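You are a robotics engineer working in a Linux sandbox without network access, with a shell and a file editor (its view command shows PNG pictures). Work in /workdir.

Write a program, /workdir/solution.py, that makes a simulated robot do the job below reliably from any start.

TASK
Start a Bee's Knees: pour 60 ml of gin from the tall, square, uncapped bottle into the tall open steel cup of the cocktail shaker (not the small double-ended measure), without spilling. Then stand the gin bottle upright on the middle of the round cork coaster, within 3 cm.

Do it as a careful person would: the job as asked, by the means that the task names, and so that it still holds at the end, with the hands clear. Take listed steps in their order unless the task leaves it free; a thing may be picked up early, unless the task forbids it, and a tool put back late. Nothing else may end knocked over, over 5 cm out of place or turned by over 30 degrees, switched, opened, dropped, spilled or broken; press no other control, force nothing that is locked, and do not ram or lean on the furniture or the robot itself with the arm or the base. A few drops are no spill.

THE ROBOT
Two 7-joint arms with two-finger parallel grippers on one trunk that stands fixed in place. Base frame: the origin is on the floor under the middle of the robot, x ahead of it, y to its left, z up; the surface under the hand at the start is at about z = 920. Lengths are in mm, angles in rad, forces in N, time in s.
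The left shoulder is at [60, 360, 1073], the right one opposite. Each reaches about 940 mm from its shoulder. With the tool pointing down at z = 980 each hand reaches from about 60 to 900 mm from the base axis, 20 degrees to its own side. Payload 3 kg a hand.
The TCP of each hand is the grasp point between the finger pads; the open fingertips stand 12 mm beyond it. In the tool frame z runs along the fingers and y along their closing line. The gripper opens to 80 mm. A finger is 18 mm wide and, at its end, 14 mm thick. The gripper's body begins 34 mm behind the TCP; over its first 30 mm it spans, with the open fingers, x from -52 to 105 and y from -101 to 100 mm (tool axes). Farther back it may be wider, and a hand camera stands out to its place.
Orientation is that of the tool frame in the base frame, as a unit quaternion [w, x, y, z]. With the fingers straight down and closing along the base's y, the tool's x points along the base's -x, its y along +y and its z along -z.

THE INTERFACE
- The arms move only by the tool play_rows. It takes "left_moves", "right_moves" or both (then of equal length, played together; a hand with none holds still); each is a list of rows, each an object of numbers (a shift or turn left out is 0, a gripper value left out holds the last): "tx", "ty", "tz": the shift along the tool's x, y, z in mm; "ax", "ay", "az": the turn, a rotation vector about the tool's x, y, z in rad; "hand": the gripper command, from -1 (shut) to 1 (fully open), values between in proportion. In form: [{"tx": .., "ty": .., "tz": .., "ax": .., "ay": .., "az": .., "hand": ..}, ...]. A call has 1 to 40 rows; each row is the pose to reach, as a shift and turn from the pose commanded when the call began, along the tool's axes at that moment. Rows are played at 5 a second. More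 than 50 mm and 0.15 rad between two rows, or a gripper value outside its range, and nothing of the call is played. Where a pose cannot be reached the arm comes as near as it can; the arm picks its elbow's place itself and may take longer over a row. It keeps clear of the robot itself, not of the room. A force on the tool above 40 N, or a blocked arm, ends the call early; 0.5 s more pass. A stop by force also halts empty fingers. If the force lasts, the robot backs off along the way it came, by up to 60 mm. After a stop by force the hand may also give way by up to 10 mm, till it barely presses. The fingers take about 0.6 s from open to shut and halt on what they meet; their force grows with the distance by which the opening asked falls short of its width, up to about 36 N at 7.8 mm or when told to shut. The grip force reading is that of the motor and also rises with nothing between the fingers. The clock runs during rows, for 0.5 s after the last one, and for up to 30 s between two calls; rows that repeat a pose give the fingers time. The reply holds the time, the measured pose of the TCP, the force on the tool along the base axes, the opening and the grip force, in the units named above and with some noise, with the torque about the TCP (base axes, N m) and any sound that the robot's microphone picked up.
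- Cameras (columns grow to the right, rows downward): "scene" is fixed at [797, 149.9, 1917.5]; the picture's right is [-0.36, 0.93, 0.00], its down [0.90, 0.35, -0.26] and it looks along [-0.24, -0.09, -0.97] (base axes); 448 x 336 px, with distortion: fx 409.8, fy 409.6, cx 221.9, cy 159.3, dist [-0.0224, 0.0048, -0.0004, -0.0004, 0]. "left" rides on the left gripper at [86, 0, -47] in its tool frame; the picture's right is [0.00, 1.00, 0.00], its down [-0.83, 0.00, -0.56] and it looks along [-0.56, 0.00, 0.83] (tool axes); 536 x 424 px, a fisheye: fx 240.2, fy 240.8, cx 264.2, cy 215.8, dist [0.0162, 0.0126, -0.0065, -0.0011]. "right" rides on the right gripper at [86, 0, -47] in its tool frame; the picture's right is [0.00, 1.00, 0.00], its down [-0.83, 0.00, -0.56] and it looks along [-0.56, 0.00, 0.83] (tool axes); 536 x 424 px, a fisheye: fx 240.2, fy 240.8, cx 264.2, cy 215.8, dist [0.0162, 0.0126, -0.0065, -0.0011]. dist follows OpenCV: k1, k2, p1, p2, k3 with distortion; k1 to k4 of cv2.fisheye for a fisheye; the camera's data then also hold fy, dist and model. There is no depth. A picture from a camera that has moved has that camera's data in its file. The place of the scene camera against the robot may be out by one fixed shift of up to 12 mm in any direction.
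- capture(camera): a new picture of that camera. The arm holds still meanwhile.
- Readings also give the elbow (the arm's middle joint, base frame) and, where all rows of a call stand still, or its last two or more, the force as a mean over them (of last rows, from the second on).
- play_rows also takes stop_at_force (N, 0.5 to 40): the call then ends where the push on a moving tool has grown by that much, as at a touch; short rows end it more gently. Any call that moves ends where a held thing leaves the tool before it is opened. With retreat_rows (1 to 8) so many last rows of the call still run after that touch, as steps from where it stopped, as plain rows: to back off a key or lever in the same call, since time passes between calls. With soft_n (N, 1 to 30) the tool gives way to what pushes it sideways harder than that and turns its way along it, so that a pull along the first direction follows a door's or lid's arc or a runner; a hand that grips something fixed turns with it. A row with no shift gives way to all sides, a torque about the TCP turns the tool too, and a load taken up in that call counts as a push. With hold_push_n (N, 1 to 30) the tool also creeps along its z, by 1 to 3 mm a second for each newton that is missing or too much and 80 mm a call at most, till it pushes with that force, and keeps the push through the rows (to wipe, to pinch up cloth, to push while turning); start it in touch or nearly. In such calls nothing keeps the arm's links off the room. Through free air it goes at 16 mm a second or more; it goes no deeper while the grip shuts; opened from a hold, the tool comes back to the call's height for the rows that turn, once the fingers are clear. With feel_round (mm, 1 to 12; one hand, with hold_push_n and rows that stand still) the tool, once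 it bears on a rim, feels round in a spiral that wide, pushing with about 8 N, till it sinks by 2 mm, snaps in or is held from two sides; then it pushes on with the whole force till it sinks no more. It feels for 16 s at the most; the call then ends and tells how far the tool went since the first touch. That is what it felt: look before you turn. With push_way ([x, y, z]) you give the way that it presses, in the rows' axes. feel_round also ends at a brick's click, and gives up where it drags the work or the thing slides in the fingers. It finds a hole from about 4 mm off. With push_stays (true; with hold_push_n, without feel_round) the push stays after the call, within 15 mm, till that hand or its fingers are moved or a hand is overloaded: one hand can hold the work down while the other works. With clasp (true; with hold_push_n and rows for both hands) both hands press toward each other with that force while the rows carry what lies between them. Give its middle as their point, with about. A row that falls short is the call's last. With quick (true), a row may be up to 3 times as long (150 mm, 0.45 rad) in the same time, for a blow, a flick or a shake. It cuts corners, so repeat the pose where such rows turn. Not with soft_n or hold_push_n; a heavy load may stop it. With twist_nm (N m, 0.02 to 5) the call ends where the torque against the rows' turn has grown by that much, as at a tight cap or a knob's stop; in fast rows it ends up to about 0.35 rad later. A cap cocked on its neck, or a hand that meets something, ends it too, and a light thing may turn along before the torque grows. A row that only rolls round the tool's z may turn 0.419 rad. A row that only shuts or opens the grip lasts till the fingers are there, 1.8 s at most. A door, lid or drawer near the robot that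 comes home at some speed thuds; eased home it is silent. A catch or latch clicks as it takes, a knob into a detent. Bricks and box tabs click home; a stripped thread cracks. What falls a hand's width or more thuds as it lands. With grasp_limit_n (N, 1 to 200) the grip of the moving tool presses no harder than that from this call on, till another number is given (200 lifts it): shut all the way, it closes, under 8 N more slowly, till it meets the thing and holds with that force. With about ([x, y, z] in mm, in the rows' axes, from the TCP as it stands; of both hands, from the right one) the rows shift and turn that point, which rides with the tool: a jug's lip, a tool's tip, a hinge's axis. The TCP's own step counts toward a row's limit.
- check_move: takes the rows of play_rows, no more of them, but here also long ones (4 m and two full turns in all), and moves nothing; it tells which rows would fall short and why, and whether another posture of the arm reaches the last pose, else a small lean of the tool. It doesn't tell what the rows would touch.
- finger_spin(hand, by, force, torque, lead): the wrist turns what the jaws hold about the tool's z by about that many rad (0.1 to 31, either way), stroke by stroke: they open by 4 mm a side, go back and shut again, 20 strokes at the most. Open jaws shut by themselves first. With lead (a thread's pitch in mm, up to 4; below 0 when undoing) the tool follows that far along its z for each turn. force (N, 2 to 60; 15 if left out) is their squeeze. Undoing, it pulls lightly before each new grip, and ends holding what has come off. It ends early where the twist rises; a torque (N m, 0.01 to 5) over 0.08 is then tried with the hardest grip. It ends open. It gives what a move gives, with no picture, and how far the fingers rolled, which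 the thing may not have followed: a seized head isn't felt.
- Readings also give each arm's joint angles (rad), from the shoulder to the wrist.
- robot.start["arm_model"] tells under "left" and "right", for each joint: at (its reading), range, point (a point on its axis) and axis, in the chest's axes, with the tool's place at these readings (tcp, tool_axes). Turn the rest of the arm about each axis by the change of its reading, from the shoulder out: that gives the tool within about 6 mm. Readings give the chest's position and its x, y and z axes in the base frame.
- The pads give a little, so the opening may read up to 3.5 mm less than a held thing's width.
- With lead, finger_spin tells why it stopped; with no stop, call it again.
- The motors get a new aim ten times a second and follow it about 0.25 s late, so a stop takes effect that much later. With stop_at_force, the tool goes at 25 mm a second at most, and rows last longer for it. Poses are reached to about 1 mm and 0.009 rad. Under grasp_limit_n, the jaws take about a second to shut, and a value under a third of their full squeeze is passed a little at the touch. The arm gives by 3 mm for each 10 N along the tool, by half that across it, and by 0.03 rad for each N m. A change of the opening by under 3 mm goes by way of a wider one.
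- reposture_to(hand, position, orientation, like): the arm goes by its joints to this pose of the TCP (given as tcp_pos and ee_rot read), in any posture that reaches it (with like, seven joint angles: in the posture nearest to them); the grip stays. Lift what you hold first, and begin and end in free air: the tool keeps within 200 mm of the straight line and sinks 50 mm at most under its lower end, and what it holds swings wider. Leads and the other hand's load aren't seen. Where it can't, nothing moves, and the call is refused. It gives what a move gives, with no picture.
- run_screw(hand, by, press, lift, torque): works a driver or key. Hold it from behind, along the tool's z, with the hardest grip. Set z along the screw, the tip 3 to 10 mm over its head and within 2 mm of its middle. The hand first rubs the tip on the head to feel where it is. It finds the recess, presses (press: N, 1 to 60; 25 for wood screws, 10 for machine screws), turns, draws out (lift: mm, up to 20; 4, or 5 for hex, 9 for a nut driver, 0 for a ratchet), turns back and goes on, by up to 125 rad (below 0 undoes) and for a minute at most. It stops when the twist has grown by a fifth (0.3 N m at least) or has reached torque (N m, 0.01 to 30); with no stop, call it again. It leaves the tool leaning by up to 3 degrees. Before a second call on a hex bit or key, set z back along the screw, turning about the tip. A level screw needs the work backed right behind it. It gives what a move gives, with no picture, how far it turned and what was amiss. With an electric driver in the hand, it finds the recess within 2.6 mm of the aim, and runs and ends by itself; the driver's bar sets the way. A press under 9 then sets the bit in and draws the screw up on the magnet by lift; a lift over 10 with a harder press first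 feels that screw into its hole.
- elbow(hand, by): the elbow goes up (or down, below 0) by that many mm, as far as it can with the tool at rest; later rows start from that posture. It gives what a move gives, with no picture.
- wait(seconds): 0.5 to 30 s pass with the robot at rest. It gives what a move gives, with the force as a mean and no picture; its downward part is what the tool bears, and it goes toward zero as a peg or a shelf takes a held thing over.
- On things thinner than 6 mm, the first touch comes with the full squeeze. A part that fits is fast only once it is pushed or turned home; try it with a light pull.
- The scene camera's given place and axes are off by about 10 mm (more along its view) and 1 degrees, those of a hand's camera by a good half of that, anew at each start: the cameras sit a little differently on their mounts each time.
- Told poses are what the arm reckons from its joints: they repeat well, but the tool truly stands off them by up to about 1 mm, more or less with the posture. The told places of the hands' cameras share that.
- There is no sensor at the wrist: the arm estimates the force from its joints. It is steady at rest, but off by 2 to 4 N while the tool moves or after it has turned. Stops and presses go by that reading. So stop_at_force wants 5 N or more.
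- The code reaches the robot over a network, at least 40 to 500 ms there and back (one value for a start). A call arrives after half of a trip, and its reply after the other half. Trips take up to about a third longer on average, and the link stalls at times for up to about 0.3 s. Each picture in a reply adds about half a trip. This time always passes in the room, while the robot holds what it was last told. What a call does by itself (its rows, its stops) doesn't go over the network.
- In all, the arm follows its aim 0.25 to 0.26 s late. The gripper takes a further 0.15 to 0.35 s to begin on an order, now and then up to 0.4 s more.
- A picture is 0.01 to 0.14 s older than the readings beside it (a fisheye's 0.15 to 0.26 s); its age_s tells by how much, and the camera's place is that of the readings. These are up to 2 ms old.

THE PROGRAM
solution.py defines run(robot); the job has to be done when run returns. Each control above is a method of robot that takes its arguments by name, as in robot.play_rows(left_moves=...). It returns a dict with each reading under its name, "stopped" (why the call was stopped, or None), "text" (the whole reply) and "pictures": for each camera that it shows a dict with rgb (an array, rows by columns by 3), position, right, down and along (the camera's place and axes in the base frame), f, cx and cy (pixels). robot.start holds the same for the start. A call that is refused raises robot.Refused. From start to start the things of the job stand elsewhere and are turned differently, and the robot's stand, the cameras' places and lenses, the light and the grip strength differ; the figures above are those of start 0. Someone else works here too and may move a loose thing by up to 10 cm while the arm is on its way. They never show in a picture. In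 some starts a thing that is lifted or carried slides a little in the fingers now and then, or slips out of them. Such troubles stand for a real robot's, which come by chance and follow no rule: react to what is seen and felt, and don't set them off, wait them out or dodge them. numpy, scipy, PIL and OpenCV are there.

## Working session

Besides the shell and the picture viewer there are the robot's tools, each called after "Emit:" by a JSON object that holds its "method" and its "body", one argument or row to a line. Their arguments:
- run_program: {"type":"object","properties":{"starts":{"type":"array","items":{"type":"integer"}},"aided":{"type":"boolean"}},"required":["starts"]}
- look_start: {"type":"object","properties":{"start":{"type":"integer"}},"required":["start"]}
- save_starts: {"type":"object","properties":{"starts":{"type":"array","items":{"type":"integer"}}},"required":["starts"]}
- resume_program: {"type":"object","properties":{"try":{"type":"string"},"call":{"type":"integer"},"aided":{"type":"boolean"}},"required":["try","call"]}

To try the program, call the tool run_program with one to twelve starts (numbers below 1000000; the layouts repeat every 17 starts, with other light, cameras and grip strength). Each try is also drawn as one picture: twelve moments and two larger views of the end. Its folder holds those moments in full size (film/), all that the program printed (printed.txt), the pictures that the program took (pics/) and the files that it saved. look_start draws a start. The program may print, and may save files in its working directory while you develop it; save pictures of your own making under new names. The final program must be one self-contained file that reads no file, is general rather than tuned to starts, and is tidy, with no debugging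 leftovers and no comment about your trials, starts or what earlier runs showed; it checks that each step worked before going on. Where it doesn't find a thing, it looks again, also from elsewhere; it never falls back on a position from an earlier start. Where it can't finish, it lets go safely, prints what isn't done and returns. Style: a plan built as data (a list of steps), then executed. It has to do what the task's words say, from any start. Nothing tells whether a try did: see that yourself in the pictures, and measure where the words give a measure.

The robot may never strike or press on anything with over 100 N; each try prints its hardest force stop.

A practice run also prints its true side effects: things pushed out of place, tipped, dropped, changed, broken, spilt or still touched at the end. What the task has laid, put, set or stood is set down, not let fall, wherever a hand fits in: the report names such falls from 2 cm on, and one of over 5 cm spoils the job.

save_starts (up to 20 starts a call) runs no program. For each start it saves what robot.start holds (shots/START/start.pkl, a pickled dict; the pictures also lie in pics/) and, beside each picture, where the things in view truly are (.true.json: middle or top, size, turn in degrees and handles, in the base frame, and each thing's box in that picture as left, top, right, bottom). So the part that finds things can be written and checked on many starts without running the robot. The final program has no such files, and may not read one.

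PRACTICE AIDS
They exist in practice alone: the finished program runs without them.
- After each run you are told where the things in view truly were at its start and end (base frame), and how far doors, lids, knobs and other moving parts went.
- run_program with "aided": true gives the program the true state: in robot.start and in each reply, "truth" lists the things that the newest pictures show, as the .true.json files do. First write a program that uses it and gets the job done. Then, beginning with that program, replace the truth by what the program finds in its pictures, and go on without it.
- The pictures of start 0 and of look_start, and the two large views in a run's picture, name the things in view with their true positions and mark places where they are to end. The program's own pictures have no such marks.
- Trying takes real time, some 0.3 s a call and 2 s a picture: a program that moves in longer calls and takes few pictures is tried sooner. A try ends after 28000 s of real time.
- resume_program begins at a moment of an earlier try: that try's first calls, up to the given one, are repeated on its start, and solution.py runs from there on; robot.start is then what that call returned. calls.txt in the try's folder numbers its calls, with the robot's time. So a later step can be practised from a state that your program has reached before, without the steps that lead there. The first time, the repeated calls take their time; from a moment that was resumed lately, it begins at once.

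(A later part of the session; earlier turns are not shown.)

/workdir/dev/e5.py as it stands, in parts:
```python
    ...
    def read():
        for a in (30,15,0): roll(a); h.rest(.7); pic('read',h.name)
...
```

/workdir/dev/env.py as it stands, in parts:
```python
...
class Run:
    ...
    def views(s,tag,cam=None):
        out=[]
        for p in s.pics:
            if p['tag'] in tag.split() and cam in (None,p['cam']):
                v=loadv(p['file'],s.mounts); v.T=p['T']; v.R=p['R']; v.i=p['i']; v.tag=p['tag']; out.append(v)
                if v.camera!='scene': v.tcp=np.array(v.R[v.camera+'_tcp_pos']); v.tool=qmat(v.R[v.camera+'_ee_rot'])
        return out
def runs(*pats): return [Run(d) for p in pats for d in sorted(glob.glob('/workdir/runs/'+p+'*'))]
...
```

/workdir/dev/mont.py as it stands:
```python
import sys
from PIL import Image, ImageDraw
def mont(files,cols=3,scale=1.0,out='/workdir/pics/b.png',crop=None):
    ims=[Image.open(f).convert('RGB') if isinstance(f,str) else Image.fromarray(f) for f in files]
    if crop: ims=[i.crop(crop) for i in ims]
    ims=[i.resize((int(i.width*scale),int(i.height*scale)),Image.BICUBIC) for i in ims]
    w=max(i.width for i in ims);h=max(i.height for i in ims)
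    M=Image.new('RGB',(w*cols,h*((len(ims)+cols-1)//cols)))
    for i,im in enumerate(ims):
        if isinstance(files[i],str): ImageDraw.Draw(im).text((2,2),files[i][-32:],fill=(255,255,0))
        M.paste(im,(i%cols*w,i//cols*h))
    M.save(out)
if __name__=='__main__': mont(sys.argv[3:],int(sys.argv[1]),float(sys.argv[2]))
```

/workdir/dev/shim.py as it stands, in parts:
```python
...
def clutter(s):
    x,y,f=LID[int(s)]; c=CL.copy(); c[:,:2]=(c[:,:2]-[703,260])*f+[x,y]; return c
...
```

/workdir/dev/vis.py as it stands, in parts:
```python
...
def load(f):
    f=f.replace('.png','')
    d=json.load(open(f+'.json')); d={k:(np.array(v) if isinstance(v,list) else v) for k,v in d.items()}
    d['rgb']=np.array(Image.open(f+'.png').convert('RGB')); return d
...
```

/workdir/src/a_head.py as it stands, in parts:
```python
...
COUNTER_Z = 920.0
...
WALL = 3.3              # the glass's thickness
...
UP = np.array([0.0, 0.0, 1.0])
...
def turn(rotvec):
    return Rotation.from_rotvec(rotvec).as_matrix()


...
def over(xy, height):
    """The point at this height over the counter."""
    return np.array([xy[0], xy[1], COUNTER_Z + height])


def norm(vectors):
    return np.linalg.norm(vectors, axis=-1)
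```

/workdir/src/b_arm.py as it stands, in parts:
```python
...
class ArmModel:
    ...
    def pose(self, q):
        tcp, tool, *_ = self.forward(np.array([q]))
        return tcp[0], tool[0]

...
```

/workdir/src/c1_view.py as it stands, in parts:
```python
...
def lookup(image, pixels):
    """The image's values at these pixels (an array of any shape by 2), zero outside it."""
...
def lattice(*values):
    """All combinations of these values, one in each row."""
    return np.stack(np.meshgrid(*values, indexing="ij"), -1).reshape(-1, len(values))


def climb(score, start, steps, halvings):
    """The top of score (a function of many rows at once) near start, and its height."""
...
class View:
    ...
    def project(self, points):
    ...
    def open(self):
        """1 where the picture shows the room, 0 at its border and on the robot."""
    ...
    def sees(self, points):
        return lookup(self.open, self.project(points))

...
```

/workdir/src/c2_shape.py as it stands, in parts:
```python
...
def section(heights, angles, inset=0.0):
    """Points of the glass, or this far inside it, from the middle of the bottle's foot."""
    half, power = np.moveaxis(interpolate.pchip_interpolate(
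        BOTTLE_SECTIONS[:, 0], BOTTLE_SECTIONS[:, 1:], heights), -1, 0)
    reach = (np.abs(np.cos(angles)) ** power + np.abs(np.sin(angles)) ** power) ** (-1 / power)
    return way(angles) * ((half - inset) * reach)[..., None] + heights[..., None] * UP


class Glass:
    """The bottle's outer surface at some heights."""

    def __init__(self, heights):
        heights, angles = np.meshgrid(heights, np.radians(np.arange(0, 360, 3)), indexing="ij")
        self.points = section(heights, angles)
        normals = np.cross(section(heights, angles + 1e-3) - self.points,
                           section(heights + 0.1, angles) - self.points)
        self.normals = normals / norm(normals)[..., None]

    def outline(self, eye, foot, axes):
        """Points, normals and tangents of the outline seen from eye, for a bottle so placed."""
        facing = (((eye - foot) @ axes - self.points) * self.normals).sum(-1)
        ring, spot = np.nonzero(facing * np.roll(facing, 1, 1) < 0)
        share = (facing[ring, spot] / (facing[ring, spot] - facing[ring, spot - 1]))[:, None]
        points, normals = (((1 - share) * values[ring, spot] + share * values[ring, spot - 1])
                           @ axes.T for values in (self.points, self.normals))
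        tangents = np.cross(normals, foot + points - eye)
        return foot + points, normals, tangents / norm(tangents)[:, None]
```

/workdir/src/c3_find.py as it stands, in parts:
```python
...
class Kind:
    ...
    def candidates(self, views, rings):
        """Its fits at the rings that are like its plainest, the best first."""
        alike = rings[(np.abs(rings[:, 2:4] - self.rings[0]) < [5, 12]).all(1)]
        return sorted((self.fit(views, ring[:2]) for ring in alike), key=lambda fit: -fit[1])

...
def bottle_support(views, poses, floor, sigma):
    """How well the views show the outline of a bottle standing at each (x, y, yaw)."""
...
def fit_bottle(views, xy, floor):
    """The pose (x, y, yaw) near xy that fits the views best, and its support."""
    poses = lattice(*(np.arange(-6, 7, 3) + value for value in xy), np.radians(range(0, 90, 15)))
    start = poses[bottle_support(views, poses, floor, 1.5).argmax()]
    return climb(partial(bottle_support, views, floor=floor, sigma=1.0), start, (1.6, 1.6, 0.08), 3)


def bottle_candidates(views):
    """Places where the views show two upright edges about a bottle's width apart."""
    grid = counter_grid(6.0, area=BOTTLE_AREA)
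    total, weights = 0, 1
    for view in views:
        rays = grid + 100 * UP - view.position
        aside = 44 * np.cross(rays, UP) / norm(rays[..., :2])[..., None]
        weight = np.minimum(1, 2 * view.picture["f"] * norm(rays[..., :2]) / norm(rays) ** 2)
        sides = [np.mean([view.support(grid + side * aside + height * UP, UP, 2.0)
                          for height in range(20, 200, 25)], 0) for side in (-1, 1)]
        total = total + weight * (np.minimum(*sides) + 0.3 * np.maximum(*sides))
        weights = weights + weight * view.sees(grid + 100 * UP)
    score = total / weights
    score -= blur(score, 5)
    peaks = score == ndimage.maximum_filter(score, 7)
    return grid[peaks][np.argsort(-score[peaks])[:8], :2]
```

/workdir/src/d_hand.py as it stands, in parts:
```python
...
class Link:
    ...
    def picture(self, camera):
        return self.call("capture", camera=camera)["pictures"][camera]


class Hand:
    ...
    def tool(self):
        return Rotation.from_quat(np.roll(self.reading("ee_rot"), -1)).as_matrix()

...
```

View /workdir/pics/b.png

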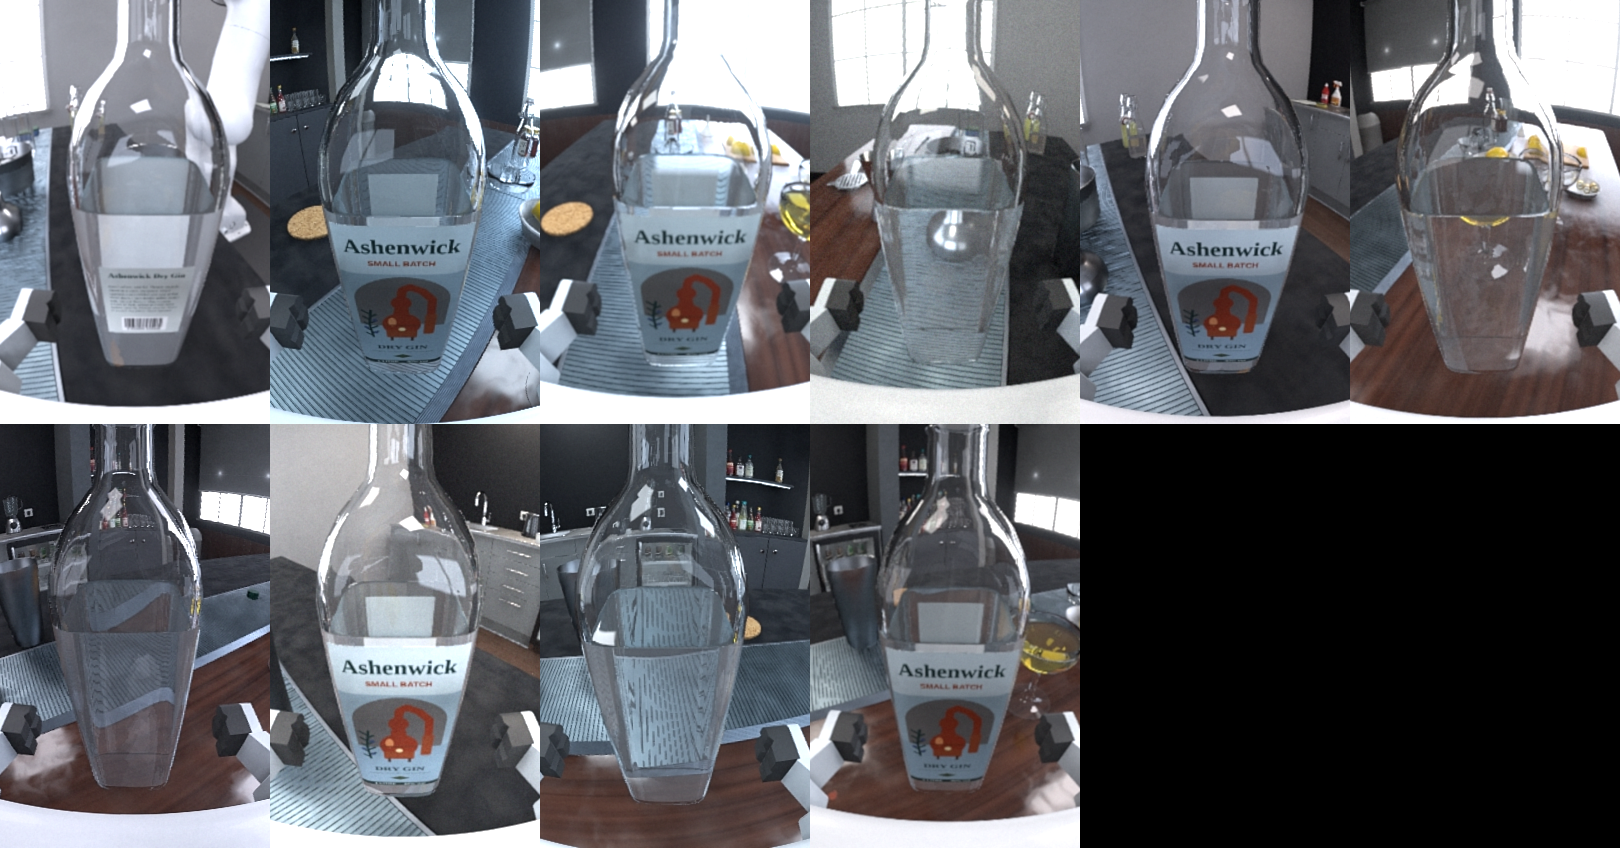

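```bash
cd /workdir; python - <<'E'
p='src/c3_find.py'; s=open(p).read()
s=s.replace('''def bottle_candidates(''','''def surface_support(views, poses, floor, sigma):
    """How well the views show the foot and the gin's surface at each (x, y, yaw, level)."""
    ring = INNER_WALL @ turn(np.outer(poses[:, 2], UP)).transpose(0, 2, 1)
    tangents = (np.roll(ring, -1, 1) - np.roll(ring, 1, 1)) / 8
    feet = np.c_[poses[:, :2], np.full(len(poses), COUNTER_Z + floor)][:, None]
    total, weights = 0, 20.0
    for view, height in itertools.product(views, (4.5, poses[:, 3, None, None])):
        points = feet + ring + height * UP
        weight = view.sees(points) * np.minimum(1, view.picture["f"] / norm(points - view.position))
        total = total + (weight * view.support(points, tangents, sigma)).sum(1)
        weights += weight.sum(1).mean()
    return total / weights


def refine_bottle(views, pose, floor):
    """The pose again, now with the level lines that show its yaw best."""
    def support(poses):
        return (bottle_support(views, poses[:, :3], floor, 1.0)
                + surface_support(views, poses, floor, 1.0))

    poses = lattice(pose[:1], pose[1:2], pose[2] + np.radians(np.arange(-18, 19, 3)), LEVELS[::10])
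    start = poses[surface_support(views, poses, floor, 1.5).argmax()]
    return climb(support, start, (0.8, 0.8, 0.02, 0.6), 2)[0][:3]


def bottle_candidates(''')
open(p,'w').write(s)
p='src/c2_shape.py'; s=open(p).read()
s=s.replace('''class Glass:''','''INNER_WALL = section(np.zeros(72), np.radians(np.arange(0, 360, 5)), WALL)
LEVELS = np.arange(145, 200, 0.1)


class Glass:''')
open(p,'w').write(s)
E
cd dev; cat > t30.py <<'E'
from env import *
for r in runs('008','009'):
    V=r.views('survey'); b=V[-1].T['gin bottle']; t=time.time()
    e=lambda p: np.r_[(p[:2]-b['centre'][:2]),(np.degrees(p[2])-b['yaw']+45)%90-45].round(1)
    p,s=fit_bottle(V,np.array(b['centre'][:2]),0); p2=refine_bottle(V,p,0); o=[r.name,e(p),e(p2),round(time.time()-t,1)]
    if r.hand:
        W=r.views('back',r.hand); p3,s=fit_bottle(W,p2[:2],0); p4=refine_bottle(W,np.r_[p3[:2],p2[2]],0); p5=refine_bottle(W+V,np.r_[p3[:2],p2[2]],0); o+=[round(s,2),e(p3),e(p4),e(p5),(e(p4)[:2]@W[0].tool[:2,1:]).round(1)]
    print(*o)
E
python t30.py
```

```text
008_start35 [-0.4  0.6 -0.3] [-0.4  0.4  0.1] 1.1 0.28 [ -3.6   5.  -32. ] [-4.4  2.   2. ] [ 0.2  0.6 -0.4] [ 4.8 -0.6]
009_start34 [-0.2  0.6 -4. ] [-0.6  0.6 -2. ] 0.8
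009_start36 [-1.  -0.6 -0.7] [-1.  -0.8 -1.6] 0.7 0.23 [ 0.6 -3.6 -2.4] [ 1.  -3.6 -0.6] [-0.6 -1.6 -1.7] [1.4 3.5]
009_start37 [ 0.8 -0.4  0.3] [ 1.  -0.6  0.3] 0.6 0.21 [0.2 4.  4.9] [ 0.8  1.  -1.1] [ 0.8  0.4 -1.1] [0.8 1. ]
009_start38 [-0.6  0.  -0. ] [-0.2  0.  -0.4] 0.7 0.17 [ -0.2  -6.6 -35.3] [-1.2 -0.2 -2.7] [-0.4  0.  -0.1] [ 1.2 -0. ]
009_start39 [-1.6 -2.2  3. ] [-1.6 -1.8  2.6] 0.7 0.34 [ 0.4  0.6 -1. ] [ 0.4  0.2 -1.8] [-0.6 -0.4  0.7] [0.3 0.4]
009_start40 [ 0.6  0.8 -3.1] [ 1.   0.6 -2. ] 0.9 0.24 [ -4.6   2.4 -17.6] [ 0.2  0.2 -2.1] [ 0.4  0.4 -2.1] [-0.3 -0.1]
009_start41 [-0.6  1.2  2.3] [-0.4  0.6 -1. ] 0.8 0.27 [ 0.6 -1.2 -0.6] [ 0.8 -1.4 -0.7] [ 0.  -0.8 -1.3] [0.8 1.4]
009_start42 [-0.4  0.  -5.4] [-0.4  0.  -3.7] 0.7
009_start43 [-0.8  0.4 -0.4] [-0.8  0.2 -0.4] 0.6 0.29 [ 0.6  0.4 -3.3] [ 0.2  0.8 -0.3] [-0.2  0.4 -0.4] [-0.4  0.7]
009_start44 [ 0.  -0.2 -1.6] [ 0.  -0.2 -0.4] 1.0
009_start45 [ 0.6  0.6 -2.3] [ 0.6  0.6 -1.8] 0.8 0.25 [ 0.8 -0.4 -1.1] [ 0.4 -0.  -0.1] [ 0.6 -0.  -0.1] [-0.   0.4]
009_start46 [-0.6  0.  -1.9] [-0.6 -0.2 -1.6] 0.7 0.25 [-0.4 -0.4  1.1] [-0.4 -1.  -1. ] [-0.6 -0.8 -1. ] [1.1 0.1]
```

```bash
cd /workdir/dev; cat > t31.py <<'E'
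from env import *
exec(open('shim.py').read())
out=pickle.load(open('rings.pkl','rb'))
for n,(F,T) in out.items():
    V=Run(n).views('survey'); C=np.vstack([clutter(T['gin bottle']['centre'][0])[:4,:2],T['cocktail shaker']['centre'][:2],T['gin bottle']['centre'][:2]]); s=''; t=time.time()
    for K,idx in zip((*BARWARE,CUP),([0,1],[0,1],[2],[3],[4])):
        R=np.array([np.r_[c] for c in K.candidates(V,F)]); D=norm(R[:,None,:2]-C)
        s+=K.name[-4:]+' '+','.join('%.0f'%(100*R[D[:,j]<14,2].max(initial=0)) for j in idx)+' /%.0f'%(100*R[D.min(1)>40,2].max(initial=0))
        if K is CUP: s+=str((R[0,:2]-C[4]).round(1))+' %.0f'%(100*R[D[:,4]>40,2].max(initial=0))
        s+=' | '
    for p,su in COASTER.candidates(V,F)[:3]:
        pts=over(p,6)+np.vstack([r*RING for r in (15,30,40)]); c=sum((lookup(v.rgb/v.rgb.mean((0,1)),v.project(pts))*v.sees(pts)[:,None]).sum(0) for v in V)
        s+=' (%.0f s%.2f w%.2f)'%(norm(p-T['coaster']['centre'][:2]),su,(c[0]-c[2])/(c[0]+c[2]))
    print(n[-2:],s,round(time.time()-t))
E
python t31.py
```

```text
35 lass 21,15 /7 | oupe 18,18 /8 | sure 16 /9 |  lid 31 /7 |  cup 19 /3[-1.5  0. ] 11 |  (1 s0.54 w0.26) (1 s0.54 w0.26) (522 s0.34 w0.02) 2
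34 lass 20,15 /4 | oupe 19,14 /6 | sure 19 /12 |  lid 19 /15 |  cup 32 /6[-0.5  0.5] 6 |  (0 s0.64 w0.26) (0 s0.64 w0.26) (469 s0.30 w0.01) 2
36 lass 22,16 /10 | oupe 19,18 /11 | sure 16 /5 |  lid 26 /7 |  cup 20 /6[-0.5  0. ] 6 |  (2 s0.65 w0.27) (2 s0.65 w0.27) (602 s0.29 w0.01) 2
37 lass 19,14 /4 | oupe 17,16 /5 | sure 18 /9 |  lid 28 /6 |  cup 24 /3[ 0.  -0.5] 10 |  (2 s0.69 w0.27) (2 s0.69 w0.27) (533 s0.32 w0.03) 2
38 lass 19,16 /12 | oupe 16,18 /12 | sure 16 /8 |  lid 25 /9 |  cup 21 /6[-0.5 -1.5] 6 |  (0 s0.71 w0.28) (0 s0.71 w0.28) (631 s0.35 w0.02) 2
39 lass 21,17 /9 | oupe 19,17 /8 | sure 14 /10 |  lid 27 /14 |  cup 31 /8[-1. -1.] 14 |  (2 s0.55 w0.27) (2 s0.55 w0.27) (513 s0.31 w0.01) 2
40 lass 18,16 /14 | oupe 17,16 /14 | sure 16 /13 |  lid 27 /10 |  cup 23 /8[2.  1.5] 12 |  (1 s0.70 w0.26) (1 s0.70 w0.26) (607 s0.24 w0.01) 2
41 lass 21,15 /11 | oupe 18,16 /12 | sure 13 /4 |  lid 26 /5 |  cup 22 /9[-0.5  2. ] 12 |  (0 s0.69 w0.26) (0 s0.69 w0.26) (642 s0.24 w0.02) 2
42 lass 18,15 /7 | oupe 15,17 /8 | sure 13 /4 |  lid 14 /0 |  cup 28 /10[-0.5  0. ] 10 |  (0 s0.70 w0.27) (0 s0.70 w0.27) (336 s0.15 w-0.12) 2
43 lass 22,14 /7 | oupe 20,16 /9 | sure 17 /10 |  lid 26 /8 |  cup 29 /7[-0.5  1.5] 11 |  (1 s0.58 w0.26) (1 s0.58 w0.26) (504 s0.29 w0.02) 3
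44 lass 17,14 /6 | oupe 14,16 /6 | sure 14 /7 |  lid 24 /6 |  cup 24 /4[0.  1.5] 4 |  (2 s0.61 w0.25) (2 s0.61 w0.25) (421 s0.25 w0.00) 2
45 lass 20,16 /10 | oupe 18,17 /10 | sure 14 /7 |  lid 27 /7 |  cup 21 /6[3.  0.5] 6 |  (1 s0.69 w0.26) (1 s0.69 w0.26) (584 s0.27 w0.02) 2
46 lass 16,15 /11 | oupe 14,15 /12 | sure 18 /7 |  lid 26 /12 |  cup 24 /8[0.5 0. ] 8 |  (1 s0.68 w0.26) (1 s0.68 w0.26) (660 s0.23 w0.01) 3
```

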